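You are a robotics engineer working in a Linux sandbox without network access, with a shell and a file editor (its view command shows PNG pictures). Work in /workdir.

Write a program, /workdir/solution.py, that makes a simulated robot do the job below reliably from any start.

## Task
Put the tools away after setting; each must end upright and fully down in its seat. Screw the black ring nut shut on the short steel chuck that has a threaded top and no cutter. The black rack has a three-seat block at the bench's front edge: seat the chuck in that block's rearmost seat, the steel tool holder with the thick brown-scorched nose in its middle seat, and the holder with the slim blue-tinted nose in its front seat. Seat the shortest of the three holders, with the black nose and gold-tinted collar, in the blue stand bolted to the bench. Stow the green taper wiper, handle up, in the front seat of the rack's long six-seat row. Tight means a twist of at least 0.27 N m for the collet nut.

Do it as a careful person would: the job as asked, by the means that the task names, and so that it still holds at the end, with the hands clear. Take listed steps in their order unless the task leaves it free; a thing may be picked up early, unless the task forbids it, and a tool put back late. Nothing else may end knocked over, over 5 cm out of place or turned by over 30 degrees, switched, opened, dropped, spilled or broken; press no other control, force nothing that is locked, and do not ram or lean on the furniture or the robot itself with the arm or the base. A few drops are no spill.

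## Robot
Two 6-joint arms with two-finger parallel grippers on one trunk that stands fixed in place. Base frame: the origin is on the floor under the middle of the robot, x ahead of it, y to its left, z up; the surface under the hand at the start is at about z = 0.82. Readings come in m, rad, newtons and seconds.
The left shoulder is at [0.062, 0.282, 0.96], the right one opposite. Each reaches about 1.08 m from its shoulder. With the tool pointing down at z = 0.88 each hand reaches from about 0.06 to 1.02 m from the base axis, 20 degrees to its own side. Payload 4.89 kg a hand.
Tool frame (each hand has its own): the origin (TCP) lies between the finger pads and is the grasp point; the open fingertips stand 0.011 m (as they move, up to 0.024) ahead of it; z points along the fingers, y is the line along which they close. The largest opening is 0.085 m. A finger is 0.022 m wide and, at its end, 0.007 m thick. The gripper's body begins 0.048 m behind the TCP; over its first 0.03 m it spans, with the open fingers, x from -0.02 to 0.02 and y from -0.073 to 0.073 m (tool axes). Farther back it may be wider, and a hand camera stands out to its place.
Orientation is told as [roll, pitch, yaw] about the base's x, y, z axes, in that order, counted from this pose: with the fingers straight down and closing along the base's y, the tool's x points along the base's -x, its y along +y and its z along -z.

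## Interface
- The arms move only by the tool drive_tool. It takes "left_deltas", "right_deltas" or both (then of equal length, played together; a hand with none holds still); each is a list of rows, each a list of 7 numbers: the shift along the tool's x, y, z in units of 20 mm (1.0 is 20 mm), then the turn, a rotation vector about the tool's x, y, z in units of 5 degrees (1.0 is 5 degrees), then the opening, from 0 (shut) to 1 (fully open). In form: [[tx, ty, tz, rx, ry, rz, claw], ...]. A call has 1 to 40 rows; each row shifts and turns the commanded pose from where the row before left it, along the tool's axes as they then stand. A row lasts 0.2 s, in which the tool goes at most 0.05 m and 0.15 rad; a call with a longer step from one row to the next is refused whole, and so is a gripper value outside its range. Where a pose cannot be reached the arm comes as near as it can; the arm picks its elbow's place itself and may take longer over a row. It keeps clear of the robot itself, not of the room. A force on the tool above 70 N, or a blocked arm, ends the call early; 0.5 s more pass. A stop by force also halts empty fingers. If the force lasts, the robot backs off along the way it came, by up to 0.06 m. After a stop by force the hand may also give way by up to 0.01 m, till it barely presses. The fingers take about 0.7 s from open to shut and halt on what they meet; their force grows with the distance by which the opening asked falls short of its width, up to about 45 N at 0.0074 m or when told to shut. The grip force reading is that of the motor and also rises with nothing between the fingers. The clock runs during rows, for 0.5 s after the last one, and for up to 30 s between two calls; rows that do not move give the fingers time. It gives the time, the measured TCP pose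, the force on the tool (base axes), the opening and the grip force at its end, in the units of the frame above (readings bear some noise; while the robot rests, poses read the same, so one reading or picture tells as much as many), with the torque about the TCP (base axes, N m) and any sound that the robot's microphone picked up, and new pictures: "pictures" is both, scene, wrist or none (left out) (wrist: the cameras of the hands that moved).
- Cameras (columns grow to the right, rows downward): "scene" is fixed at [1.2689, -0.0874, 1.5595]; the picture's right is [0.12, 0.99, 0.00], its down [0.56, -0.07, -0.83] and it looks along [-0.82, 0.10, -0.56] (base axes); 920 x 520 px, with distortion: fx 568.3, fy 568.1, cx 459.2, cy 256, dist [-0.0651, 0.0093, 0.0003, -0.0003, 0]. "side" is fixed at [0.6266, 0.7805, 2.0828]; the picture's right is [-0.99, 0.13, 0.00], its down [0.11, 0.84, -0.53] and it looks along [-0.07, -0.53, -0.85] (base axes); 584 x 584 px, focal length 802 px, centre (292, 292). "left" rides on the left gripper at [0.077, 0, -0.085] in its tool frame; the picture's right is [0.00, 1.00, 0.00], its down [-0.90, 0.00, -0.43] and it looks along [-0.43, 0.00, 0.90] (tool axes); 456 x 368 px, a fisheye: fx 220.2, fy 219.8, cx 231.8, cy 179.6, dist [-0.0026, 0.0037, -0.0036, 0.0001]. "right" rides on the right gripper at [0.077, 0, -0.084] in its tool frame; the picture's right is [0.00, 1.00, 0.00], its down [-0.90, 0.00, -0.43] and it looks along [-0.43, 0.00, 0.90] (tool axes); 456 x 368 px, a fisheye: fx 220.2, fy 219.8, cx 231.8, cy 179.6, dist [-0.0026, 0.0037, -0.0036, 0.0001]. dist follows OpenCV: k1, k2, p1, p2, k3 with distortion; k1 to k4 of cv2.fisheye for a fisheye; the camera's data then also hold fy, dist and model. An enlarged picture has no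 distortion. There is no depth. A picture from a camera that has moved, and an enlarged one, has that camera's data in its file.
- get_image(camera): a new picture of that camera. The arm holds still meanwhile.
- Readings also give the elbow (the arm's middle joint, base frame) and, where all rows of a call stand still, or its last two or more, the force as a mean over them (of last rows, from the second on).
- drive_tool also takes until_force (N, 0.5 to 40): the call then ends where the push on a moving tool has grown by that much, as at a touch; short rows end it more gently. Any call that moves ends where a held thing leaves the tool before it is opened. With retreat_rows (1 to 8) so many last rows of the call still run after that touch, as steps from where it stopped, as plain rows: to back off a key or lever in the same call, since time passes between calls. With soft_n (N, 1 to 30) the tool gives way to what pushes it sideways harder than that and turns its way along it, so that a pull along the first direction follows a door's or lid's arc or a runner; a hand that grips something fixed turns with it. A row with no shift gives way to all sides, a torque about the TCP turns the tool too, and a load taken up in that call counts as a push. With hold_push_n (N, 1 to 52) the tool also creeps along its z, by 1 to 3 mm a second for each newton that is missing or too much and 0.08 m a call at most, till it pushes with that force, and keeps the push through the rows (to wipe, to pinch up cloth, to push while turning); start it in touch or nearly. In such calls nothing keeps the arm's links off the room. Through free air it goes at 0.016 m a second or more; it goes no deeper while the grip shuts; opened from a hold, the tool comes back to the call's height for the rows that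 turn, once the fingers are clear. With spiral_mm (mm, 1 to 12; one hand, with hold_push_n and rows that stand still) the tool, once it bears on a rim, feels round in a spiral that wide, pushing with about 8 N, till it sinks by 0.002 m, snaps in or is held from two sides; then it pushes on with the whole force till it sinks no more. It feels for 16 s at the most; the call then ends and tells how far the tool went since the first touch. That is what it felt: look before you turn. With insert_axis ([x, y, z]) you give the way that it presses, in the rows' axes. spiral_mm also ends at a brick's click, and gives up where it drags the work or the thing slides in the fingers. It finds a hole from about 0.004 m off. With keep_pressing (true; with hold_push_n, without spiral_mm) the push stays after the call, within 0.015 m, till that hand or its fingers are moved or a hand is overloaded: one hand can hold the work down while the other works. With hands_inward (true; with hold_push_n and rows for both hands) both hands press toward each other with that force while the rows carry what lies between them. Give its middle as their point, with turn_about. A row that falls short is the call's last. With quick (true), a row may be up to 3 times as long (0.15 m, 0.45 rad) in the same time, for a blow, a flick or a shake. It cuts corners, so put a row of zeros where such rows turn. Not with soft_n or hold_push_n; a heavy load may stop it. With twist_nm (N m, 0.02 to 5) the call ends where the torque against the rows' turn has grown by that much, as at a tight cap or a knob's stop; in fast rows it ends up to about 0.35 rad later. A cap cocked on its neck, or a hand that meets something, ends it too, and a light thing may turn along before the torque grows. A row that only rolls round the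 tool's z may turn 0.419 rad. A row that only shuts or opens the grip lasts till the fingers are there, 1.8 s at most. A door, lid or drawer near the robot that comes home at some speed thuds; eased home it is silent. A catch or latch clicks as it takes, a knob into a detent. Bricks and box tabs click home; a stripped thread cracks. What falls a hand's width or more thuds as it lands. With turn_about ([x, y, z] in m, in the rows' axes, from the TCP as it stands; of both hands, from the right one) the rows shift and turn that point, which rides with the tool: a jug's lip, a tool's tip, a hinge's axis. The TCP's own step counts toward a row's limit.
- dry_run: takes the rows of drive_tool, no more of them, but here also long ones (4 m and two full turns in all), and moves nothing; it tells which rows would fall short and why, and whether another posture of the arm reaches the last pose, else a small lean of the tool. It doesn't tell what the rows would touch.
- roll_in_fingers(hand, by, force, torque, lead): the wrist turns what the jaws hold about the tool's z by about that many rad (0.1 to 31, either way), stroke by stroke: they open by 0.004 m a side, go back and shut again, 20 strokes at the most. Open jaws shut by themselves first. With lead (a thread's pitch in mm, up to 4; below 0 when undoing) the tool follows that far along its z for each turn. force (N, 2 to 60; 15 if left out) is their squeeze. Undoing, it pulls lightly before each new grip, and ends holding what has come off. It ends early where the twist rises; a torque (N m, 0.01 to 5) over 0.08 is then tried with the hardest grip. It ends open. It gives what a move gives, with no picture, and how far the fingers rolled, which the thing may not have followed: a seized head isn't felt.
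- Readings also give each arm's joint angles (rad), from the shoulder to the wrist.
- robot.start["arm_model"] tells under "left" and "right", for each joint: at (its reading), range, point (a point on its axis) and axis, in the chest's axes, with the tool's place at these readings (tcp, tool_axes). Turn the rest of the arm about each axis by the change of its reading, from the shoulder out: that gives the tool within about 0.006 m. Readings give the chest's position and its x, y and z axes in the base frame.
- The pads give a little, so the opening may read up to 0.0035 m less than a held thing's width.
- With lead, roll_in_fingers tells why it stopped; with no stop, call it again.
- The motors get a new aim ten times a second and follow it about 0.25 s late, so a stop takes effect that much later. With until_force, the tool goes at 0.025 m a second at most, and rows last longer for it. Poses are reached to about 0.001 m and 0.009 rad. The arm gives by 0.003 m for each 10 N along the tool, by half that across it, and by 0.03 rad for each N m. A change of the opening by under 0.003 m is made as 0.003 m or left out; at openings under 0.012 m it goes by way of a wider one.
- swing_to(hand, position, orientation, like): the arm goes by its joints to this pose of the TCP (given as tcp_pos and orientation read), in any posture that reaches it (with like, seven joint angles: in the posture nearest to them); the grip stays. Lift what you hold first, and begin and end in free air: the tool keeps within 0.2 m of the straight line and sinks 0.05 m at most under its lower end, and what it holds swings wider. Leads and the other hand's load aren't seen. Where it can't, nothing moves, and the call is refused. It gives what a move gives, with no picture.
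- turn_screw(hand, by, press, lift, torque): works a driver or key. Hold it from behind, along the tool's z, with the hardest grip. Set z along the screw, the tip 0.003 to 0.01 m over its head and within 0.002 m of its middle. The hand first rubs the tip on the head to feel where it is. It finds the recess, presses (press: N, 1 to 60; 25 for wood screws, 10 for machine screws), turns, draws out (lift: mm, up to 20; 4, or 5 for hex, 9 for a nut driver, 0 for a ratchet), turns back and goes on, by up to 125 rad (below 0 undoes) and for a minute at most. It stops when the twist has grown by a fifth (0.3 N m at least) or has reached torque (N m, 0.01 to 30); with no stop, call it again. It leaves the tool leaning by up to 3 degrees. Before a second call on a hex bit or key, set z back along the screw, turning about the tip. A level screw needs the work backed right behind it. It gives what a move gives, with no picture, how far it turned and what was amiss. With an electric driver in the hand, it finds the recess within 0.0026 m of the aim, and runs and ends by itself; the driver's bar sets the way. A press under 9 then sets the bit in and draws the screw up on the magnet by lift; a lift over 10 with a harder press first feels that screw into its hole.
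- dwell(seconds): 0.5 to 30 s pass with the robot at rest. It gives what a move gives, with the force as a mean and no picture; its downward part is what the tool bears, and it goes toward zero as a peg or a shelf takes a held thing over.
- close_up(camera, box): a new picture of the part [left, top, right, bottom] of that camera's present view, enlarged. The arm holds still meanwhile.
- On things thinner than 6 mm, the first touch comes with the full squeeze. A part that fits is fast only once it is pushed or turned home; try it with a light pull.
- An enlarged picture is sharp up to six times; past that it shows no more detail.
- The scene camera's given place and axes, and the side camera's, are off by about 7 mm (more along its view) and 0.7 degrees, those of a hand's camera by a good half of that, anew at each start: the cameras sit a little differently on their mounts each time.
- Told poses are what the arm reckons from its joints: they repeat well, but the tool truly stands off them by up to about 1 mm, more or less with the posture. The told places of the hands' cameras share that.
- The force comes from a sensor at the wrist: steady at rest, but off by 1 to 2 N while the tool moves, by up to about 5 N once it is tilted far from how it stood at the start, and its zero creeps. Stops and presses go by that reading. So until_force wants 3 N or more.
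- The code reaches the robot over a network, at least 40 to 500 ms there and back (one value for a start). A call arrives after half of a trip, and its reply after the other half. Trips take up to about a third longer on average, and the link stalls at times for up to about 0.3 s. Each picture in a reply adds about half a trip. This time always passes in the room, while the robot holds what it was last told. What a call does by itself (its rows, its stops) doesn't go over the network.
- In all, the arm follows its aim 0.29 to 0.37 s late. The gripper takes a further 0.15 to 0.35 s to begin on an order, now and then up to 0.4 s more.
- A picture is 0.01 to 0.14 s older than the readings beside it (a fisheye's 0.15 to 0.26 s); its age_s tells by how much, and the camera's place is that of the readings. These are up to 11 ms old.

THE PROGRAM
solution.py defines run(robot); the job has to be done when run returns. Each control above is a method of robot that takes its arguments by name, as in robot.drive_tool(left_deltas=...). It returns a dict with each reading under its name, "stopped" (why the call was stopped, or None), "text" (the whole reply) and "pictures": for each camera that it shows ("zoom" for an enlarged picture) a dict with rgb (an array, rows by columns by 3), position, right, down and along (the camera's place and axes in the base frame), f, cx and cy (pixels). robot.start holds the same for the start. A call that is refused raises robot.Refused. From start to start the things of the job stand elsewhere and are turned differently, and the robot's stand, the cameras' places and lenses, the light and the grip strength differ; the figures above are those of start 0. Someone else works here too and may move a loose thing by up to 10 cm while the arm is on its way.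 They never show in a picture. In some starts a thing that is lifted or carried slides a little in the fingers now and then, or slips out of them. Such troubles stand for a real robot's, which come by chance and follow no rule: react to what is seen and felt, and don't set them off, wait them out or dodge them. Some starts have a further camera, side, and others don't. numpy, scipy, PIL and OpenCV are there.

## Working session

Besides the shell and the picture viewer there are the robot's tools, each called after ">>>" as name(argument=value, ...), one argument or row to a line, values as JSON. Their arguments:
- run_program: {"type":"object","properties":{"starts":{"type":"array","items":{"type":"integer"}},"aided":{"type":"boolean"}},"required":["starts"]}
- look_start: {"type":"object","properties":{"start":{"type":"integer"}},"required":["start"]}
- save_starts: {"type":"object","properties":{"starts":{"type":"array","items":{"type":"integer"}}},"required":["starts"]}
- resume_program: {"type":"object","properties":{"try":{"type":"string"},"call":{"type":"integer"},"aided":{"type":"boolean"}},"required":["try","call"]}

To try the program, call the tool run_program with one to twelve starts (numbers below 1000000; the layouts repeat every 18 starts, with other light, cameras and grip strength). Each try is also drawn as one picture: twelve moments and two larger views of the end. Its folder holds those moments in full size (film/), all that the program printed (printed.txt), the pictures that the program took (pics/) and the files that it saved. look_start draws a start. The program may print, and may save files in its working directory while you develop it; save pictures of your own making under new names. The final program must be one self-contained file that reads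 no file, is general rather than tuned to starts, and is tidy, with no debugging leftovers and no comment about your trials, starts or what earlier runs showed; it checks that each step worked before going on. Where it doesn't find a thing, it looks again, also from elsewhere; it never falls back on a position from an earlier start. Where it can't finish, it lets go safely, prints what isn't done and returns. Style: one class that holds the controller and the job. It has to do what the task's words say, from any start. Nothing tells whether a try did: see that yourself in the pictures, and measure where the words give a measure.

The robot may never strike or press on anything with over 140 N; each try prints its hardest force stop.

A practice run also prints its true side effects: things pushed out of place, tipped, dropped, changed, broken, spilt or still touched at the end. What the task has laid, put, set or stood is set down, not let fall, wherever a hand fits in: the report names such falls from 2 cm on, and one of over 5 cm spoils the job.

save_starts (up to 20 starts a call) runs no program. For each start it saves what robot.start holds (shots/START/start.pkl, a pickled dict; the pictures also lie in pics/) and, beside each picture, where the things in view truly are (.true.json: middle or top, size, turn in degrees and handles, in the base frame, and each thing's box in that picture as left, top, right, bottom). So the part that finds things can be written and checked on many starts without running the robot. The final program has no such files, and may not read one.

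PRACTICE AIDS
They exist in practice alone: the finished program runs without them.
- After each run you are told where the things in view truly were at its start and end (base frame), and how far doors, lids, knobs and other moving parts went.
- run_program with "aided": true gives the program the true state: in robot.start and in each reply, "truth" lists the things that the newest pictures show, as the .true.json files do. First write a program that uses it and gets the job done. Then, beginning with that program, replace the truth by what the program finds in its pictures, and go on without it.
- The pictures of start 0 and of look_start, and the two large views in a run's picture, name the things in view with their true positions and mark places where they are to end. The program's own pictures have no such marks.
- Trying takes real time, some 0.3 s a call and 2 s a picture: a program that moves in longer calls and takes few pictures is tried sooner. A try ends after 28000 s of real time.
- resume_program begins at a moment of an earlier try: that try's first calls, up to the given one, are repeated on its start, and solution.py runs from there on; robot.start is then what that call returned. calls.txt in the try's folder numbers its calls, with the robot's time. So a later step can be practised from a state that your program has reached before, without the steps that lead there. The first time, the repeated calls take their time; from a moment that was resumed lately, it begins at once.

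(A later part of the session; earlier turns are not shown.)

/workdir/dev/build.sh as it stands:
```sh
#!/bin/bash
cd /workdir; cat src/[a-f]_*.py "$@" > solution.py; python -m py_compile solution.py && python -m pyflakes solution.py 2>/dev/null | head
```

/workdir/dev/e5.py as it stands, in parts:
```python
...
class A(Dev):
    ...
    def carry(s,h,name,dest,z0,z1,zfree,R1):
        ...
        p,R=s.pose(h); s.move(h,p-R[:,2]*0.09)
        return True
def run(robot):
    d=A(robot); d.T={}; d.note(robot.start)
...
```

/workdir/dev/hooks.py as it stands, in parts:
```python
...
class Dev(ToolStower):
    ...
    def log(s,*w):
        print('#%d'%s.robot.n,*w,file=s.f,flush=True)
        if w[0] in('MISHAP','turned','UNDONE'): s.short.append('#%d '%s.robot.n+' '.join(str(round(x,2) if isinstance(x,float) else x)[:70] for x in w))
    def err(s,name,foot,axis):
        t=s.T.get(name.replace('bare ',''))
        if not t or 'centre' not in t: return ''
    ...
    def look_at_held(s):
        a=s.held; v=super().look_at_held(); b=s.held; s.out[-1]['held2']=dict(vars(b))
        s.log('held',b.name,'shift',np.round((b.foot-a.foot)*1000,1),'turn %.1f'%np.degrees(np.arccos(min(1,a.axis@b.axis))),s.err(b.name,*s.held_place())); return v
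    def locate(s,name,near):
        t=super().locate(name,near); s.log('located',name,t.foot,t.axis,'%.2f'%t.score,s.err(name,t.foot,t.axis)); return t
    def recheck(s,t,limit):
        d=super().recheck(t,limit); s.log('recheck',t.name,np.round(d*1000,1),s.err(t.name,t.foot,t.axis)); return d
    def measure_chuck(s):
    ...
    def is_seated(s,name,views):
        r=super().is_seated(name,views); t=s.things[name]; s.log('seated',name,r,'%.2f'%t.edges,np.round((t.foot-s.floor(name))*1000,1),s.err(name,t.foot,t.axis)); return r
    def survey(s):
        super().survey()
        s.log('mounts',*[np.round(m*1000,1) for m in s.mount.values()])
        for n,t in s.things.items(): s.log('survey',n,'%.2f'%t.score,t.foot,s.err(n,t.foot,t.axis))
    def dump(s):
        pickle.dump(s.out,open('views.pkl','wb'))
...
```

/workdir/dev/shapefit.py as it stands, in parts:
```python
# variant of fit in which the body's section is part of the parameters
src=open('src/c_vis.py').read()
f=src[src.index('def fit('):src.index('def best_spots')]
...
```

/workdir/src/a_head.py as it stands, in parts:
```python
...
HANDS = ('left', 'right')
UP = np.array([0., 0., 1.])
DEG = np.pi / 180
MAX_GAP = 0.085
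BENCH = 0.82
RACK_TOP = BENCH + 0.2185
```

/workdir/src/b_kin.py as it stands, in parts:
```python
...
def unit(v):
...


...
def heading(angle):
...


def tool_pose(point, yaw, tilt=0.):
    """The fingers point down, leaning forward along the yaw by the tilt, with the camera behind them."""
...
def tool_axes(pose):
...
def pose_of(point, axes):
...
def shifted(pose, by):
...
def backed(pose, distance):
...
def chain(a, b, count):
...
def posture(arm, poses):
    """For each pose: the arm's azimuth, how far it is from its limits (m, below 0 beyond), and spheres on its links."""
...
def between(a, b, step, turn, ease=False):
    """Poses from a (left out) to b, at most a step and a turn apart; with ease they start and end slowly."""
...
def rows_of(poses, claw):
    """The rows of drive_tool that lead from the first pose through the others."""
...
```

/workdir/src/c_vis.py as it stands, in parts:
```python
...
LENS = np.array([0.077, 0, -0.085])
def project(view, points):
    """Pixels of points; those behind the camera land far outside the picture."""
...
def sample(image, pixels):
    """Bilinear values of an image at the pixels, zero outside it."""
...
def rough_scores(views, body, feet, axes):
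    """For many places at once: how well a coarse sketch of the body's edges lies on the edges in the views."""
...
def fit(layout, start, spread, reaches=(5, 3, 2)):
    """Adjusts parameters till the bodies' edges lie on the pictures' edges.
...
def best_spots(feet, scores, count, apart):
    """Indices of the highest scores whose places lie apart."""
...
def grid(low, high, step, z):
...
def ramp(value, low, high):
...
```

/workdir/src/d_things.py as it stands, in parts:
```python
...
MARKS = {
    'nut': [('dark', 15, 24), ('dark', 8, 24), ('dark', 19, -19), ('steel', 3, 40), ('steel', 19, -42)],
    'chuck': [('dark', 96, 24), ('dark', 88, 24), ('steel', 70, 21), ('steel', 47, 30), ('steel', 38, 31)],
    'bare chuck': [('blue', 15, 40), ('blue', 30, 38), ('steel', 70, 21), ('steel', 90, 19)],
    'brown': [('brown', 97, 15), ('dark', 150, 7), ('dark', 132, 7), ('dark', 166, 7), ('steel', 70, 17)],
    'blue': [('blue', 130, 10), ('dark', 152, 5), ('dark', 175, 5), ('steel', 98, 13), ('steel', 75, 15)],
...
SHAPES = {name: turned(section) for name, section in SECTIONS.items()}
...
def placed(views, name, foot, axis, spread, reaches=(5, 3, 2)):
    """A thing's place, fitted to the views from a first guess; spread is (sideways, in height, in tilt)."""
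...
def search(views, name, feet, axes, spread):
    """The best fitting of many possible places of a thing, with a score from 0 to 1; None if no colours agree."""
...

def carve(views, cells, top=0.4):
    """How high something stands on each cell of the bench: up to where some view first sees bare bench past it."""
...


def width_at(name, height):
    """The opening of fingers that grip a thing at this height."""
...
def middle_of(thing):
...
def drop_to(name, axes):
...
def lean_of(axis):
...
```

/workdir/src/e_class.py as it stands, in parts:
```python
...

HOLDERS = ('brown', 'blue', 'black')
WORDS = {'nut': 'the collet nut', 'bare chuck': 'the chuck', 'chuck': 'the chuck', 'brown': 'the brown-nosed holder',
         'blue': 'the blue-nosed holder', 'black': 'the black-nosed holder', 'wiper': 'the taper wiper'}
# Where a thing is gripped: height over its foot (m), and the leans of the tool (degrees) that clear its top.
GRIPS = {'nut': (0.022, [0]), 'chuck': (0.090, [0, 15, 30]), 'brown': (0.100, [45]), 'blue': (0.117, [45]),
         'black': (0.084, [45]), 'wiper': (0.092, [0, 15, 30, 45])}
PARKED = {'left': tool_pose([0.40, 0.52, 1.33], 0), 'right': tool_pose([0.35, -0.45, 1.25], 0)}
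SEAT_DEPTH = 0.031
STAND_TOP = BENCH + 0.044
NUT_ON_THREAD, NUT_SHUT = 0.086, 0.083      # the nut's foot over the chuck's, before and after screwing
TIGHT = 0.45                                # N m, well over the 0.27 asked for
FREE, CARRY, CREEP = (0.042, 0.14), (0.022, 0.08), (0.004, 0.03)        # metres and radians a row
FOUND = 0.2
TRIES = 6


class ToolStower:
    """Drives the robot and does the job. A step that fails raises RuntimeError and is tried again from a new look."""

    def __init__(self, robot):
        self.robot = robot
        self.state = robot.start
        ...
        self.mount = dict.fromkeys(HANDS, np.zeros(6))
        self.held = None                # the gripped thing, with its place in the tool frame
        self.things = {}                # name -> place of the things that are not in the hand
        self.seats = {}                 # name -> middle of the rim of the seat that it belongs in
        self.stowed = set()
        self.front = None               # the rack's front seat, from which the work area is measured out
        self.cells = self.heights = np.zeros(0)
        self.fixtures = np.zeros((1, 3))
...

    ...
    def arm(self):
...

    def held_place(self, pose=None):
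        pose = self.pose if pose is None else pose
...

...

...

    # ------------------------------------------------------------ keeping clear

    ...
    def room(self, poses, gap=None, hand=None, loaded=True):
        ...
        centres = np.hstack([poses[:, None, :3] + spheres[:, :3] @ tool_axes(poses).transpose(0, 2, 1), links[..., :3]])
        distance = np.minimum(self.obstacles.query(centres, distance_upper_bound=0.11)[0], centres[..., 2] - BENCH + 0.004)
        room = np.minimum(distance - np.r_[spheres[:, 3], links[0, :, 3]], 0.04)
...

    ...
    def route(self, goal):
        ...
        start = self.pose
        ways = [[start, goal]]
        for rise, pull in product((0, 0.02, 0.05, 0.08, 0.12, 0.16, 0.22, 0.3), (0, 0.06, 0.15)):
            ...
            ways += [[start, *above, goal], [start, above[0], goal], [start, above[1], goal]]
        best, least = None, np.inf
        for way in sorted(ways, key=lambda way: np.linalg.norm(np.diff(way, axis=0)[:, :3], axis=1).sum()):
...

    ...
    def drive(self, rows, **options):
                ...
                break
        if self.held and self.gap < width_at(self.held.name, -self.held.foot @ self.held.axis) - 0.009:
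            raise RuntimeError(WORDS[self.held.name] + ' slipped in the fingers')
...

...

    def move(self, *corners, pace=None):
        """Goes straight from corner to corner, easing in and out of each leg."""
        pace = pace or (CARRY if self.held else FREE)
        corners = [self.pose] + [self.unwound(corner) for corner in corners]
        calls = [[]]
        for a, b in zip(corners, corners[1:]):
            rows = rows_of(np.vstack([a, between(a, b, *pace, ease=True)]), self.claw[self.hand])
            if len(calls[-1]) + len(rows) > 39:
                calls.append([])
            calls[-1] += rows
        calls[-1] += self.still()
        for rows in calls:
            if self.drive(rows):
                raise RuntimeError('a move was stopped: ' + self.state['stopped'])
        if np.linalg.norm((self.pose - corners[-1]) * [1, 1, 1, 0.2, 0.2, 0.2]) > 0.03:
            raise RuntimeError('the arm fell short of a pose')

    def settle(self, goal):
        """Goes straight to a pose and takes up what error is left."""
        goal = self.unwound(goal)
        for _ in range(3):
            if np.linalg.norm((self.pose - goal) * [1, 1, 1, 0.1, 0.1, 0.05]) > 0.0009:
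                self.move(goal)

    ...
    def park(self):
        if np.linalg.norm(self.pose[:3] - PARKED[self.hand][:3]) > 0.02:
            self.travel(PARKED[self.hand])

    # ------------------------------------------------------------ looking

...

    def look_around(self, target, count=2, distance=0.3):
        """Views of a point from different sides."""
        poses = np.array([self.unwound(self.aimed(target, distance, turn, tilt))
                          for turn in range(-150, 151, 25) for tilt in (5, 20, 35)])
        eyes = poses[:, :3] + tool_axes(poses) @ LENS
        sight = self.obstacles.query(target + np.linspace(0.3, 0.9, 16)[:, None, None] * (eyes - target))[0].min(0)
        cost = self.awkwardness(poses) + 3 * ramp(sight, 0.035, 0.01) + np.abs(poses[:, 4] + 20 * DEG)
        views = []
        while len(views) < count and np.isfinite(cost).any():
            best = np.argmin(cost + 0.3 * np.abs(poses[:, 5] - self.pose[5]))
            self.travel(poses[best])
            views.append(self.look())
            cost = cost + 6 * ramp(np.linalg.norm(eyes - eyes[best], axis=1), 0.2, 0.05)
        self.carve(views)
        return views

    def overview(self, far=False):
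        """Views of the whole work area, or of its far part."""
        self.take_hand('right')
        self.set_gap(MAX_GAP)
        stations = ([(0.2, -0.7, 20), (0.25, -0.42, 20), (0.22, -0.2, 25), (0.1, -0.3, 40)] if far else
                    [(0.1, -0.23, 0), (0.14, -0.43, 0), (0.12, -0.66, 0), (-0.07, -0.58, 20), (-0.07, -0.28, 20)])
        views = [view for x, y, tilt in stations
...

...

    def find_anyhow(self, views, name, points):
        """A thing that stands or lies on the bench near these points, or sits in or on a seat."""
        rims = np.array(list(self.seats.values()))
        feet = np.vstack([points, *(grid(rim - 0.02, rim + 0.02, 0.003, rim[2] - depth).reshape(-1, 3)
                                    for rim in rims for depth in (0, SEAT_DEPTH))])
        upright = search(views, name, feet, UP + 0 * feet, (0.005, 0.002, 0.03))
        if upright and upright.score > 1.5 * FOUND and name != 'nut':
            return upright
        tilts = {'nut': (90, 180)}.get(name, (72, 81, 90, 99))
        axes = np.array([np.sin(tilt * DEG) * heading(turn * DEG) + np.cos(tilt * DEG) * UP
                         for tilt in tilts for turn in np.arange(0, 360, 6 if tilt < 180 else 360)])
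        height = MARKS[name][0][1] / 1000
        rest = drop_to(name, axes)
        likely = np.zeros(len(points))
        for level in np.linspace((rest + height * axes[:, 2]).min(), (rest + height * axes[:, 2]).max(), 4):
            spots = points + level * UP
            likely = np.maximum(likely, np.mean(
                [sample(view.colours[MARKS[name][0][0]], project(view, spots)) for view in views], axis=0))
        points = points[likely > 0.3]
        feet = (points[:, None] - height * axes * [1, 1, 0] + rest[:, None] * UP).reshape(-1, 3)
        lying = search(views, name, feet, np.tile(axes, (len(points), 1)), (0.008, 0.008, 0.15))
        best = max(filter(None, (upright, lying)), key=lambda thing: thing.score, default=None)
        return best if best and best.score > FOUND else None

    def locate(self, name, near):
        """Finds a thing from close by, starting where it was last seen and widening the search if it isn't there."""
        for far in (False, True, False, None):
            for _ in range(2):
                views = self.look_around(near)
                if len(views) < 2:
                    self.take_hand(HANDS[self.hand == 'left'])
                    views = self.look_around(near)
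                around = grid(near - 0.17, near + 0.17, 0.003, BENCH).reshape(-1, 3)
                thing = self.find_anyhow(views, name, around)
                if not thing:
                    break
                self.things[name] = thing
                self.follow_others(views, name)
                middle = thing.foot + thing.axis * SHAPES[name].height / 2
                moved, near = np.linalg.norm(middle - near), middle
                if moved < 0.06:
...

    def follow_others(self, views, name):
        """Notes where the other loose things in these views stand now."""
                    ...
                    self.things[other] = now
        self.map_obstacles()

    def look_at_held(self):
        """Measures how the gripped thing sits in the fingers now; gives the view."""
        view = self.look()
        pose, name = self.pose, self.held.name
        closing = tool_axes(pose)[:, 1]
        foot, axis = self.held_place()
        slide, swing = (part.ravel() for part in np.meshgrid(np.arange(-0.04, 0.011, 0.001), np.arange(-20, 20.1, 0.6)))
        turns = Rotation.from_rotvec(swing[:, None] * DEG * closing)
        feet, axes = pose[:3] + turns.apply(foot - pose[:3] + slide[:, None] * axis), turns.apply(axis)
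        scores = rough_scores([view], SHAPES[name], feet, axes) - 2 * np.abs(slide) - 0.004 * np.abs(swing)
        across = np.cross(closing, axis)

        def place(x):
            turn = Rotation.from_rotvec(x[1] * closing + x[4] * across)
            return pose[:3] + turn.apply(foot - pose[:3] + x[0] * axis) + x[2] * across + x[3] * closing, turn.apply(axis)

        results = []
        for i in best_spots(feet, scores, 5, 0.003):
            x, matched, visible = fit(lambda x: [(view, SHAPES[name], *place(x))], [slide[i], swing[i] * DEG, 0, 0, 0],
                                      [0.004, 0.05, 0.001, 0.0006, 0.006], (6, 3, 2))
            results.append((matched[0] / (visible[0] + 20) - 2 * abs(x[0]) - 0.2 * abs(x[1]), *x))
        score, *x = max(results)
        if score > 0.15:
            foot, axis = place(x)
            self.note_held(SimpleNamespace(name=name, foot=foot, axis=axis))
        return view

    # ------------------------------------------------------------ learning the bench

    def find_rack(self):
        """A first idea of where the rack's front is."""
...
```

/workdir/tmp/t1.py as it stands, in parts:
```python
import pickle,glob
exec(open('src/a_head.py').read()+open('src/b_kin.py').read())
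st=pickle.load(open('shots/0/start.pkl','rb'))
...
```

```bash
cd /workdir; cat > tmp/ed.py <<'EOF'
def sub(f,a,b,n=1):
    s=open(f).read(); assert a in s,(f,a); open(f,'w').write(s.replace(a,b) if n==0 else s.replace(a,b,n))
def swap(f,start,end,new):
    s=open(f).read(); i=s.index(start); j=s.index(end,i+1) if end else len(s); open(f,'w').write(s[:i]+new+s[j:])
E='src/e_class.py'; F='src/f_job.py'; D='src/d_things.py'; C='src/c_vis.py'; B='src/b_kin.py'
EOF
python - <<'EOF'
exec(open('tmp/ed.py').read())
swap(E,"HOLDERS = ","class ToolStower",'''HOLDERS = ('brown', 'blue', 'black')
ORDER = ('chuck', *HOLDERS, 'wiper')
WORDS = {'nut': 'the collet nut', 'bare chuck': 'the chuck', 'chuck': 'the chuck', 'brown': 'the brown-nosed holder',
         'blue': 'the blue-nosed holder', 'black': 'the black-nosed holder', 'wiper': 'the taper wiper'}
# Where an upright thing is gripped: height over its foot (m), and the leans of the tool (degrees) that clear its top.
GRIPS = {'nut': (0.024, [0]), 'chuck': (0.090, [0, 15, 30]), 'brown': (0.100, [45]), 'blue': (0.117, [45]),
         'black': (0.084, [45]), 'wiper': (0.092, [0, 15, 30, 45])}
# Where a fallen thing is gripped: height over its foot, and how far short of its axis the tool stops (m).
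FALLEN_GRIPS = {'nut': (0.017, 0.014), 'wiper': (0.093, 0.01), **dict.fromkeys(('chuck', *HOLDERS), (0.047, 0.004))}
PARKED = {'left': tool_pose([0.35, 0.58, 1.33], 0), 'right': tool_pose([0.3, -0.52, 1.27], 0)}
SEAT_DEPTH = 0.031
STAND_TOP = BENCH + 0.044
NUT_ON_THREAD, NUT_SHUT = 0.086, 0.083      # the nut's foot over the chuck's, before and after screwing
FINGERTIPS = 0.0235                         # how far nearly shut fingers stand ahead of the TCP
TIGHT_ENOUGH, TIGHT = 0.31, 0.39            # N m: the least that is accepted, and the aim; 0.27 is asked for
FREE, CARRY, CREEP = (0.042, 0.14), (0.022, 0.08), (0.004, 0.03)        # metres and radians a row
FOUND = 0.22
TRIES = 10


''')
sub(E,'''        self.held = None                # the gripped thing, with its place in the tool frame
        self.things = {}                # name -> place of the things that are not in the hand
        self.seats = {}                 # name -> middle of the rim of the seat that it belongs in
        self.stowed = set()
''','''        self.held = None                # the gripped thing, with its place in the tool frame
        self.things = {}                # name -> place of the things that are not in the hand
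        self.lost = {}                  # name -> where a thing left the fingers
        self.seats = {}                 # name -> middle of the rim of the seat that it belongs in
        self.turned = None              # how far the nut has been turned since it was set on the thread
''')
swap(E,"    def held_place(","    # ------------------------------------------------------------ keeping clear",'''    def held_thing(self):
        """The gripped thing's place in the base frame."""
        axes = tool_axes(self.pose)
        return SimpleNamespace(name=self.held.name, foot=self.pose[:3] + axes @ self.held.foot, axis=axes @ self.held.axis)

    def note_held(self, thing):
        """Notes how a thing sits in the fingers."""
        axes = tool_axes(self.pose)
        self.held = SimpleNamespace(name=thing.name, foot=(thing.foot - self.pose[:3]) @ axes, axis=thing.axis @ axes,
                                    gap=self.gap)

    def pose_holding(self, point, turn=0., up=None):
        """The pose that sets the gripped thing on a point, turned about the vertical.

        The thing is upright, unless another direction of the tool frame is given that is to point up.
        """
        up = self.held.axis if up is None else up
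        rise = self.held.axis @ up
        depth = drop_to(self.held.name, rise * UP) + rise * SHAPES[self.held.name].height / 2
        axes = tool_axes(self.pose)
        axes = (Rotation.from_rotvec(turn * UP) * Rotation.from_rotvec(-lean_of(axes @ up))).as_matrix() @ axes
        return pose_of(point + depth * UP - axes @ middle_of(self.held), axes)

''')
sub(E,"centres[..., 2] - BENCH + 0.004)","centres[..., 2] - BENCH + 0.002)")
swap(E,"        ways = [[start, goal]]","        best, least = None",'''        ways = [] if self.held else [[start, goal]]
        for rise, pull in product((0, 0.02, 0.05, 0.08, 0.12, 0.16, 0.22, 0.3), (0, 0.06, 0.15)):
            top = max(start[2], goal[2]) + rise
            first, last = (shifted(np.r_[end[:2], top, end[3:]], pull * unit((self.arm.base - end[:3]) * [1, 1, 0]))
                           for end in (start, goal))
            ways += [[start, first, last, goal], [start, first, goal]] + [[start, last, goal]] * (not self.held)
''')
sub(E,"self.gap < width_at(self.held.name, -self.held.foot @ self.held.axis) - 0.009:","self.gap < self.held.gap - 0.005:")
swap(E,"    def move(self","    def settle(",'''    def move(self, *corners, pace=None):
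        """Goes straight from corner to corner, easing in and out; with a load it checks the grip at each corner."""
        pace = pace or (CARRY if self.held else FREE)
        corners = [self.pose] + [self.unwound(corner) for corner in corners]
        calls = [[]]
        for a, b in zip(corners, corners[1:]):
            if np.abs(b - a).max() > 1e-4:
                rows = rows_of(np.vstack([a, between(a, b, *pace, ease=True)]), self.claw[self.hand])
                if self.held or len(calls[-1]) + len(rows) > 39:
                    calls.append([])
                calls[-1] += rows
        calls[-1] += self.still()
        for rows in calls:
            if rows and self.drive(rows):
                raise RuntimeError('a move was stopped: ' + self.state['stopped'])
        if np.linalg.norm((self.pose - corners[-1]) * [1, 1, 1, 0.2, 0.2, 0.2]) > 0.03:
            raise RuntimeError('the arm fell short of a pose')

''')
sub(E,"    def settle(self, goal):","    def settle(self, goal, error=0.001):")
sub(E,"0.1, 0.1, 0.05]) > 0.0009:","0.1, 0.1, 0.05]) > error:")
swap(E,"    def look_around(","    def overview(",'''    def look_around(self, target, count=2, distance=0.3):
        """Views of a point from different sides, with the other hand if this one can't get them."""
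        views = []
        for hand in sorted(HANDS, key=lambda hand: hand != self.hand):
            if len(views) == count:
                break
            self.take_hand(hand)
            poses = np.array([self.unwound(self.aimed(target, distance, turn, tilt))
                              for turn in range(-150, 151, 25) for tilt in (5, 20, 35)])
            eyes = poses[:, :3] + tool_axes(poses) @ LENS
            sight = self.obstacles.query(target + chain(0.3, 0.9, 16)[:, None, None] * (eyes - target))[0].min(0)
            cost = self.awkwardness(poses) + 3 * ramp(sight, 0.035, 0.01) + np.abs(poses[:, 4] + 20 * DEG)
            while len(views) < count and np.isfinite(cost).any():
                best = np.argmin(cost + 0.3 * np.abs(poses[:, 5] - self.pose[5]))
                self.travel(poses[best])
                views.append(self.look())
                cost = cost + 6 * ramp(np.linalg.norm(eyes - eyes[best], axis=1), 0.2, 0.05)
                cost[best] = np.inf
        self.carve(views)
        return views

''')
swap(E,"    def find_anyhow(","    def follow_others(",'''    def find_anyhow(self, views, name, points):
        """A thing that stands or lies on one of these points, or sits in or on a seat or on the chuck."""
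        perches = [rim - depth * UP for rim in self.seats.values() for depth in (0, SEAT_DEPTH)]
        if name == 'nut':
            perches += [self.floor('black') + height * UP for height in (NUT_ON_THREAD, SHAPES['bare chuck'].height)]
        feet = np.vstack([points, *(grid(perch - 0.018, perch + 0.018, 0.003, perch[2]).reshape(-1, 3)
                                    for perch in perches)])
        upright = search(views, name, feet, UP + 0 * feet, (0.005, 0.003, 0.03))
        if upright and upright.score > 1.4 * FOUND and name != 'nut':
            return upright
        fallen = search(views, name, *fallen_places(views, name, points), (0.008, 0.008, 0.15))
        best = max(filter(None, (upright, fallen)), key=lambda thing: thing.score, default=None)
        return best if best and best.score > FOUND else None

    def find_near(self, views, name, points):
        """Looks for a thing over these points of the bench: on the bench itself, on low things, and on the rack."""
        rack = points[(np.abs(points[:, 1] - self.front[1] - 0.08) < 0.14) & (points[:, 0] > self.front[0] - 0.06)]
        raised = np.vstack([points + 0.013 * UP, points + 0.028 * UP, rack + (RACK_TOP - BENCH) * UP])
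        return self.find_anyhow(views, name, points) or self.find_anyhow(views, name, raised)

    def locate(self, name):
        """Finds a thing from close by, starting where it was last seen and widening the search if it isn't there."""
        if name in self.things:
            near = middle_of(self.things[name])
        else:
            near = self.lost.get(name, self.front + [0.1, -0.4, -0.17])
        for far in (False, True, False, None):
            for _ in range(3):
                views = self.look_around(near)
                thing = views and self.find_near(views, name, grid(near - 0.17, near + 0.17, 0.003, BENCH).reshape(-1, 3))
                if not thing:
                    break
                self.things[name] = squared_up(thing)
                self.follow_others(views, name)
                moved, near = np.linalg.norm(middle_of(thing) - near), middle_of(thing)
                if moved < 0.06:
                    return thing
            self.things.pop(name, None)
            if far is not None:
                views = self.overview(far)
                self.follow_others(views, name)
                thing = self.find_near(views, name, self.area(0.004, high=(0.6, 0.25)))
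                near = middle_of(thing) if thing else near
        raise LookupError(WORDS[name] + ' was not found')

''')
swap(E,"    def look_at_held(","    # ------------------------------------------------------------ learning the bench",'''    def look_at_held(self):
        """Measures how the gripped thing sits in the fingers now; gives the view."""
        view = self.look()
        thing, grip, closing = self.held_thing(), self.pose[:3], tool_axes(self.pose)[:, 1]
        shape, across = SHAPES[thing.name], np.cross(closing, thing.axis)
        height = (grip - thing.foot) @ thing.axis
        slides = np.arange(-0.09, 0.011, 0.001)
        misfit = np.abs(width_at(thing.name, height - slides) - self.gap)
        slides = slides[(misfit < misfit.min() + 0.005) & (height - slides < shape.height + 0.022)]
        slide, swing = (part.ravel() for part in np.meshgrid(slides, np.arange(-20, 20.1, 0.6) * DEG))

        def place(slide, swing, aside=0., offset=0., roll=0.):
            turn = Rotation.from_rotvec(np.multiply.outer(swing, closing) + roll * across)
            foot = turn.apply(thing.foot - grip + np.multiply.outer(slide, thing.axis))
            return grip + foot + aside * across + offset * closing, turn.apply(thing.axis)

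        feet, axes = place(slide, swing)
        scores = rough_scores([view], shape, feet, axes) - np.abs(slide) - 0.2 * np.abs(swing)
        results = []
        for i in best_spots(feet, scores, 5, 0.003):
            x, matched, visible = fit(lambda x: [(view, shape, *place(*x))], [slide[i], swing[i], 0, 0, 0],
                                      [0.004, 0.05, 0.001, 0.0006, 0.006], (6, 3, 2))
            results.append((matched[0] / (visible[0] + 20) - abs(x[0]) - 0.2 * abs(x[1]), *x))
        score, *x = max(results)
        if score > 0.12:
            thing.foot, thing.axis = place(*x)
        self.note_held(thing)
        return view

''')
sub(D,"def carve(views",'''def fallen_places(views, name, points):
    """Feet and axes of the ways in which a thing may lie on those of the points where its colour shows."""
    tilts = (90, 180) if name == 'nut' else (72, 81, 90, 99)
    axes = np.array([np.sin(tilt * DEG) * heading(turn * DEG) + np.cos(tilt * DEG) * UP
                     for tilt in tilts for turn in np.arange(0, 360, 6 if tilt < 180 else 360)])
    colour, height, _ = MARKS[name][0]
    marks = height / 1000 * axes + drop_to(name, axes)[:, None] * UP
    likely = np.max([np.mean([sample(view.colours[colour], project(view, points + level * UP)) for view in views], axis=0)
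                     for level in np.linspace(marks[:, 2].min(), marks[:, 2].max(), 4)], axis=0)
    points = points[np.argsort(-likely)[:min(3000, (likely > 0.3).sum())]]
    return (points[:, None] + marks * UP - height / 1000 * axes).reshape(-1, 3), np.tile(axes, (len(points), 1))


def squared_up(thing):
    """Takes a thing that seems to stand nearly upright on the bench to do so exactly."""
    if thing.axis[2] > np.cos(5 * DEG) and abs(thing.foot[2] - BENCH) < 0.004:
        thing.foot, thing.axis = np.r_[middle_of(thing)[:2], BENCH], UP
    return thing


def carve(views''')
EOF
cat > src/f_job.py <<'EOF'

    # ------------------------------------------------------------ taking and putting down

    def grasp_poses(self, thing, height, tilt):
        """Poses that grip a thing at a height on its axis, leaning from the axis by the tilt, from all sides."""
        lean = Rotation.from_rotvec(lean_of(thing.axis)).as_matrix()
        axes = [lean @ tool_axes(tool_pose(UP, turn * DEG, tilt * DEG)) for turn in range(0, 360, 10)]
        short = 0.0057 * np.sin(tilt * DEG)
        return np.array([pose_of(thing.foot + height * thing.axis - short * a[:, 2], a) for a in axes])

    def approach_cost(self, hand, poses, gap):
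        """The cost of coming to each pose along the fingers, or of leaving it that way."""
        along = np.pad(tool_axes(poses)[:, :, 2], ((0, 0), (0, 3)))
        return np.max([self.awkwardness(poses - back * along, gap, hand) for back in chain(0, STANDOFF, 5)], axis=0)

    def placing_cost(self, hand, poses, gap):
        """The cost of lowering a thing from above to each pose and leaving it there."""
        above = self.awkwardness(poses + [0, 0, 0.07, 0, 0, 0], gap, hand)
        return np.maximum(above, self.approach_cost(hand, poses, gap))

    def opening(self, name, height):
        return min(width_at(name, height) + 0.024, MAX_GAP)

    def plan_grasp(self, thing, goal):
        """Hand, pose and opening that take an upright thing, best also fit to put it with its foot at the goal."""
        height, tilts = GRIPS[thing.name]
        gap = self.opening(thing.name, height)
        there = SimpleNamespace(foot=goal, axis=UP)
        options = []
        for hand, tilt in product(HANDS, tilts):
            poses = self.grasp_poses(thing, height, tilt)
            cost = self.approach_cost(hand, poses, gap) + 0.02 * tilt + 0.5 * (hand != self.hand)
            then = self.placing_cost(hand, self.grasp_poses(there, height, tilt), gap).min()
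            options.append((cost.min() + min(then, 100), hand, poses[cost.argmin()]))
        cost, hand, pose = min(options, key=lambda option: option[0])
        if not np.isfinite(cost):
            raise RuntimeError('no room to grip ' + WORDS[thing.name])
        return hand, pose, gap

    def recheck(self, thing, limit):
        """Looks whether a thing is still where it was; gives how far a new fit puts it from there."""
        on_bench = thing.axis[2] == 1 and thing.foot[2] == BENCH
        now = placed([self.look()], thing.name, thing.foot, thing.axis,
                     (0.003, 1e-4, 1e-4) if on_bench else (0.0015, 0.001, 0.01), (8, 4, 2))
        shift = (middle_of(now) - middle_of(thing)) * [1, 1, 0]
        if now.edges < FOUND or np.linalg.norm(shift) > limit:
            raise RuntimeError(WORDS[thing.name] + ' has moved')
        thing.foot = thing.foot + shift
        return shift

    def grasp(self, thing, hand, pose, gap):
        """Comes to a thing along the fingers, looking on the way, and shuts the fingers on it."""
        self.take_hand(hand)
        self.set_gap(gap)
        self.travel(backed(pose, STANDOFF))
        pose = shifted(pose, self.recheck(thing, 0.007))
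        self.move(backed(pose, 0.045))
        pose = shifted(pose, self.recheck(thing, 0.004))
        if self.feel(pose, 7):
            raise RuntimeError('the hand met something on its way to ' + WORDS[thing.name])
        self.settle(pose, 0.0015)
        self.set_gap(0)
        closing = tool_axes(self.pose)[:, 1]
        height = (self.pose[:3] - thing.foot) @ thing.axis
        if abs(self.gap - width_at(thing.name, height)) > 0.006:
            raise RuntimeError('the fingers missed ' + WORDS[thing.name])
        thing.foot = thing.foot + closing * ((self.pose[:3] - thing.foot - height * thing.axis) @ closing)
        self.note_held(self.things.pop(thing.name))
        self.map_obstacles()

    def lift(self):
        """Raises the gripped thing off what it stands on, or out of the seat that it is in."""
        foot = self.held_thing().foot
        sunk = [rim[2] - foot[2] for rim in self.seats.values() if np.linalg.norm(rim - foot) < 0.04]
        self.move(shifted(self.pose, (max([0, *sunk]) + 0.02) * UP), pace=(0.008, 0.05))

    def take(self, name, goal):
        """Finds a thing, takes it and lifts it clear. Tells whether it was upright; if not, it is stood up instead."""
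        thing = self.locate(name)
        if thing.axis[2] < np.cos(30 * DEG):
            self.stand_up(thing)
            return False
        self.grasp(thing, *self.plan_grasp(thing, goal))
        self.lift()
        return True

    def release(self):
        """Opens the fingers and draws them back from what they held."""
        if self.held:
            self.things[self.held.name] = self.held_thing()
        self.set_gap(max(self.gap + 0.024, 0.05))
        self.map_obstacles()
        self.move(backed(self.pose, STANDOFF), pace=CARRY)

    def bring_over(self, point, hover, up=None):
        """Carries the held thing to over a point. Tells whether the hand can put it there."""
        poses = np.array([self.unwound(self.pose_holding(point, turn * DEG, up)) for turn in range(0, 360, 10)])
        cost = self.placing_cost(self.hand, poses, min(self.gap + 0.024, MAX_GAP))
        if not np.isfinite(cost).any():
            return False
        self.travel(shifted(poses[np.argmin(cost + 0.3 * np.abs(poses[:, 5] - self.pose[5]))], hover * UP))
        return True

    def lower(self, distance, pace=CREEP):
        """Lowers the held thing till something bears it."""
        light = self.held.name in ('nut', 'wiper')
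        return self.feel(shifted(self.pose, -distance * UP), 6 if light else 14, pace)

    def set_aside(self, up=None):
        """Puts the held thing on a free spot of the bench that both hands reach; upright, unless told otherwise."""
        spots = self.area(0.015, (0, -0.7), (0.22, -0.13))
        room = np.min([self.obstacles.query(spots + z * UP)[0] for z in (0.02, 0.06, 0.1)], axis=0)
        needed = 0.045 if up is None else max(0.045, SHAPES[self.held.name].height / 2 + 0.01)
        cost = (np.linalg.norm((spots - self.held_thing().foot)[:, :2], axis=1) + 8 * np.maximum(needed + 0.05 - room, 0)
                + 3 * np.maximum(np.linalg.norm((spots - self.arms['left'].base)[:, :2], axis=1) - 0.8, 0))
        for i in best_spots(spots, -cost, 10, 0.05):
            if room[i] > needed and self.bring_over(spots[i], 0.035, up):
                self.look_at_held()
                self.move(self.pose_holding(spots[i] + 0.015 * UP, 0, up))
                self.lower(0.05)
                return self.release()
        raise RuntimeError('no free spot for ' + WORDS[self.held.name])

    def stand_up(self, thing):
        """Takes a fallen thing and stands it on the bench, or else lays it so that the next try can."""
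        height, short = FALLEN_GRIPS[thing.name]
        flipped = thing.axis[2] < -0.7
        if flipped:
            height = SHAPES[thing.name].height - height
            ways = list(product(np.arange(0, 360, 15) * DEG, (-45, 45)))
        else:
            ways = list(product(np.arctan2(thing.axis[1], thing.axis[0]) + np.array([0, np.pi]), range(-60, 61, 5)))
        poses = np.array([backed(tool_pose(thing.foot + height * thing.axis, yaw, tilt * DEG), short) for yaw, tilt in ways])
        lean = np.arccos(np.clip(-tool_axes(poses)[:, :, 2] @ thing.axis, -1, 1)) / DEG
        direct = np.abs(lean - 48) < 9
        gap = self.opening(thing.name, height)
        costs = np.array([self.approach_cost(hand, poses, gap) + 0.5 * (hand != self.hand)
                          + np.where(direct, 0.05 * np.abs(lean - 45), 20 + np.abs(poses[:, 4])) for hand in HANDS])
        if not np.isfinite(costs).any():
            raise RuntimeError('no room to grip ' + WORDS[thing.name] + ' where it lies')
        hand, best = np.unravel_index(costs.argmin(), costs.shape)
        self.grasp(thing, HANDS[hand], poses[best], gap)
        self.lift()
        laid = poses[best] * [1, 1, 1, 1, -1 if flipped else 1, 1]
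        self.set_aside(None if direct[best] else UP @ tool_axes(laid))

    def recover(self):
        """After a mishap: puts down what is still in the fingers, or notes where it was lost, and draws back."""
        for last in (False, False, True):
            try:
                if self.held and self.gap < 0.005:
                    self.lost[self.held.name] = np.r_[self.held_thing().foot[:2], BENCH + 0.03]
                    self.held = None
                if not self.held:
                    return self.back_off()
                self.look_at_held()
                thing = self.held_thing()
                if thing.foot[2] - drop_to(thing.name, thing.axis) < BENCH + 0.003:
                    return self.release()
                if not last:
                    return self.set_aside()
                self.lower(0.4)
                self.release()
            except (RuntimeError, self.robot.Refused) as mishap:
                self.log('MISHAP2', str(mishap))
                continue

    def back_off(self):
        """Opens the empty hand and draws it back along the fingers if it is near anything."""
        self.set_gap(max(self.gap + 0.024, 0.05) if self.claw[self.hand] < 0.5 else self.gap)
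        if self.room(self.pose[None])[0].min() < 0.03:
            self.move(backed(self.pose, 0.07), pace=CARRY)

    # ------------------------------------------------------------ seating

    def floor(self, name):
        return self.seats[name] - SEAT_DEPTH * UP

    def insert(self, name):
        """Lowers the held thing into its seat, and lets go only once it is all the way down."""
        rim = self.seats[name]
        shape = SHAPES['stand' if name == 'black' else 'seat']
        for offset in (0, 0, 0.003, -0.003):
            view = self.look_at_held()
            x, matched, visible = fit(lambda x: [(view, shape, x, UP)], rim, [0.002, 0.002, 0.0005])
            aim = x if matched[0] > 0.15 * visible[0] and np.linalg.norm(x - rim) < 0.005 else rim
            aim = aim + offset * unit(tool_axes(self.pose)[:, 0] * [1, 1, 0])
            self.settle(self.pose_holding(aim + 0.01 * UP))
            self.lower(SEAT_DEPTH + 0.025)
            if self.held_thing().foot[2] > self.floor(name)[2] + 0.003:
                self.look_at_held()
            depth = rim[2] - self.held_thing().foot[2]
            if depth > SEAT_DEPTH - 0.004:
                return self.release()
            self.move(shifted(self.pose, (depth + 0.025) * UP))
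        raise RuntimeError(WORDS[name] + ' did not go down into its seat')

    def is_seated(self, name, views):
        """Whether these views show a thing upright and all the way down in its seat."""
        thing = placed(views, name, self.floor(name), UP, (0.001, 0.004, 0.02), (8, 4, 2))
        good = (thing.edges > FOUND and np.linalg.norm(thing.foot - self.floor(name)) < 0.005
                and thing.axis[2] > np.cos(4 * DEG))
        if good:
            self.things[name] = thing
        return good

    def check_seated(self, name):
        views = self.look_around(self.floor(name) + SHAPES[name].height / 2 * UP, 1, 0.27)
        return bool(views) and self.is_seated(name, views)

    def stow(self, name):
        """Puts a thing into its seat; tells whether it is seen there."""
        self.take_hand('right' if name in HOLDERS else 'left')
        for other in self.things.values():
            if np.linalg.norm(other.foot - self.floor(name)) < 0.04:
                if other.name != name:
                    raise LookupError('its seat is taken by ' + WORDS[other.name])
                if self.check_seated(name):
                    return True
        if not self.take(name, self.floor(name)):
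            return False
        if not self.bring_over(self.floor(name), SEAT_DEPTH + 0.035):
            self.set_aside()
            return False
        self.insert(name)
        return self.is_seated(name, [self.look()])

    # ------------------------------------------------------------ the nut

    def measure_chuck(self):
        """The foot point of the chuck in the stand, from close views."""
        chuck = self.things['bare chuck']
        views = self.look_around(chuck.foot + 0.08 * UP, 2, 0.19)
        chuck = placed(views, 'bare chuck', chuck.foot, UP, (0.003, 0.0005, 1e-4), (8, 4, 2))
        if chuck.edges > FOUND:
            self.things['bare chuck'] = chuck
        return self.things['bare chuck'].foot

    def sweep(self, point):
        """The widest range of yaws through which the hand can turn over a point, the highest first."""
        yaws = posture(self.arm, tool_pose(point, 0)[None])[0][0] + np.arange(-160, 161, 10) * DEG
        room = self.room(np.array([tool_pose(point, yaw) for yaw in yaws]), 0.064, loaded=False)[0].min(1)
        clear = room > max(0, min(0.012, room.max() - 0.002))
        runs = np.split(np.arange(len(yaws)), np.flatnonzero(~clear))
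        run = max((run[clear[run]] for run in runs), key=len)
        if len(run) < 7:
            raise RuntimeError('no room to turn the nut')
        return yaws[run[-1]], yaws[run[0]]

    def turning(self, angle, step):
        """Rows that turn the hand clockwise about its own axis."""
        count = int(np.ceil(abs(angle) / step))
        return [[0., 0., 0., 0., 0., float(angle / count / DEG / 5), self.claw[self.hand]]] * count

    def regrip(self, point, yaw):
        """Lets go of the nut on the chuck, turns the hand to this yaw and grips it again."""
        self.set_gap(0.064)
        self.move(tool_pose(point + 0.004 * UP, self.pose[5]))
        self.move(tool_pose(point + 0.004 * UP, yaw))
        self.settle(tool_pose(point, yaw))
        self.set_gap(0)
        if abs(self.gap - width_at('nut', 0.015)) > 0.003:
            self.turned = None
            raise RuntimeError('the nut is not on the chuck')

    def start_nut(self):
        """Brings the nut over the chuck and lowers it onto the thread."""
        self.take_hand('left')
        chuck = self.measure_chuck()
        if not self.take('nut', chuck + 0.1 * UP):
            return False
        over = chuck + 0.125 * UP
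        if not np.isfinite(self.placing_cost(self.hand, tool_pose(chuck + 0.11 * UP, 0)[None], 0.064)[0]):
            self.set_aside()
            return False
        self.travel(self.pose_holding(over, self.sweep(chuck + 0.11 * UP)[0] - self.pose_holding(over)[5]))
        for width in (3, 4, 5):
            self.look_at_held()
            self.settle(self.pose_holding(chuck + 0.104 * UP))
            self.lower(0.03, (0.002, 0.03))
            if self.held_thing().foot[2] - chuck[2] > NUT_ON_THREAD + 0.004:
                self.drive(self.still(2), hold_push_n=10, spiral_mm=width)
            if self.held_thing().foot[2] - chuck[2] < NUT_ON_THREAD + 0.004:
                self.lost['nut'] = middle_of(self.held_thing())
                self.held, self.turned = None, 0.
                return True
            self.move(shifted(self.pose, 0.025 * UP))
        raise RuntimeError('the nut did not go onto the thread')

    def run_nut(self, point, angle, twist):
        """Turns the nut stroke by stroke, by this angle (below 0: off) or till the twist rises."""
        first, last = self.sweep(point)[::1 if angle > 0 else -1]
        goal = self.turned + angle
        while (goal - self.turned) * np.sign(angle) > 0:
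            if self.claw[self.hand] > 0 or abs(self.pose[5] - last) < 0.5:
                self.regrip(point, first)
            before = self.pose[5]
            stopped = self.drive(self.turning(before - last, 20 * DEG), hold_push_n=12, twist_nm=twist)
            self.turned += before - self.pose[5]
            if stopped or abs(before - self.pose[5]) < 0.1:
                return

    def tighten(self, point):
        """Presses the fingertips on the nut's top and turns it. Gives the twist reached and the height of the top.

        The push keeps the chuck from spinning in the stand, and all the twist that is read goes through the nut.
        """
        over = tool_pose(point + 0.035 * UP, np.mean(self.sweep(point)) + 20 * DEG)
        self.set_gap(0.064)
        self.move(np.r_[over[:5], self.pose[5]])
        self.move(over)
        self.set_gap(0.033)
        self.settle(over)
        rest = self.twist
        self.feel(shifted(over, -0.025 * UP), 5, (0.002, 0.03))
        top = self.pose[2] - FINGERTIPS
        twist = 0.
        for _ in range(5):
            self.drive(self.still(10) + self.turning(8 * DEG, 0.5 * DEG) + self.still(3), hold_push_n=48)
            twist = max(twist, self.twist - rest)
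            self.log('twist', self.twist - rest, 'top', top, 'at', self.turned / DEG)
            if twist > TIGHT:
                break
        self.drive([[0., 0., -0.4, 0., 0., 0., self.claw[self.hand]]] * 5)
        self.move(shifted(over, 0.03 * UP))
        return twist, top

    def screw_nut(self):
        """Screws the nut onto the chuck; tells whether it is down and tight."""
        if self.turned is None and not self.start_nut():
            return False
        chuck = self.things['bare chuck'].foot
        shut = chuck[2] + NUT_SHUT + SHAPES['nut'].height
        point = np.r_[self.lost['nut'][:2], shut + 0.001]
        self.run_nut(point, 6 * np.pi, 0.14)
        twist, top = self.tighten(point)
        if twist > TIGHT_ENOUGH and top < shut + 0.002 and self.turned > 2 * np.pi:
            self.things['chuck'] = SimpleNamespace(name='chuck', foot=self.things.pop('bare chuck').foot, axis=UP)
            self.map_obstacles()
            return True
        if twist > TIGHT_ENOUGH or top > shut + 0.005:
            self.run_nut(point, -min(self.turned, 4 * np.pi) - np.pi, 1.)
            self.turned = None
            raise RuntimeError('the nut went on askew')
        raise RuntimeError('the nut reached a twist of only %.2f N m' % twist)

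    def log(self, *words):
        pass

    # ------------------------------------------------------------ all of it

    def attempt(self, step, *arguments):
        """Tries a step till it has worked; gives None, or why it has not."""
        why = 'it did not come out right'
        for _ in range(TRIES):
            try:
                if step(*arguments):
                    return None
            except (RuntimeError, self.robot.Refused) as mishap:
                why = str(mishap)
                self.log('MISHAP', why)
                self.recover()
            except LookupError as reason:
                return str(reason)
        return why

    def do_job(self):
        """Does the steps in their order, looks at every seat once more, and prints what is not done."""
        undone = {'the look round the bench': self.attempt(self.survey)}
        if not any(undone.values()):
            undone['screwing the nut shut'] = self.attempt(self.screw_nut)
            for name in ORDER + ORDER:
                step = 'seating ' + WORDS[name]
                if name == 'chuck' and undone['screwing the nut shut']:
                    undone[step] = 'its nut is not shut'
                undone[step] = undone.get(step) or self.attempt(self.stow, name)
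        self.attempt(self.park)
        for step, why in undone.items():
            if why:
                self.log('UNDONE', step, why)
                print('Not done: %s (%s).' % (step, why))


def run(robot):
    ToolStower(robot).do_job()
EOF
python - <<'EOF'
exec(open('/workdir/tmp/ed.py').read())
sub(E,"SEAT_DEPTH = 0.031\n","STANDOFF = 0.1                              # from how far the hand comes in along its fingers\nSEAT_DEPTH = 0.031\n")
sub(E,"            self.travel(PARKED[self.hand])\n","            self.travel(PARKED[self.hand])\n        return True\n")
s=open(E).read(); assert s.endswith("        self.map_obstacles()\n"); open(E,'w').write(s+"        return True\n")
H='dev/hooks.py'
sub(H,"s.err(b.name,*s.held_place())","s.err(b.name,s.held_thing().foot,s.held_thing().axis)")
sub(H,"def locate(s,name,near):\n        t=super().locate(name,near)","def locate(s,name):\n        t=super().locate(name)")
sub(H,"        super().survey()\n","        super().survey()\n")
sub(H,"    def dump(s):","        return True\n    def dump(s):")
sub(H,"r=super().is_seated(name,views); t=s.things[name];","r=super().is_seated(name,views); t=placed(views, name, s.floor(name), UP, (0.001, 0.004, 0.02), (8, 4, 2));")
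sub(H,"('MISHAP','turned','UNDONE')","('MISHAP','MISHAP2','twist','UNDONE')")
sub(H,"        d=super().recheck(t,limit); s.log('recheck',t.name,np.round(d*1000,1),s.err(t.name,t.foot,t.axis)); return d",
"""        try: d=super().recheck(t,limit); s.log('recheck',t.name,np.round(d*1000,1),s.err(t.name,t.foot,t.axis)); return d
        except RuntimeError: s.log('recheck FAILED',t.name,s.err(t.name,t.foot,t.axis)); raise""")
sub(H,"t=s.T.get(name.replace('bare ',''))","t=s.T.get(name.replace('bare ',''))")
sub(H,"round(x,2) if isinstance(x,float) else x)[:70]","round(x,3) if isinstance(x,float) else x)[:45]")
EOF
dev/build.sh dev/hooks.py
```

```text
(no output)
```

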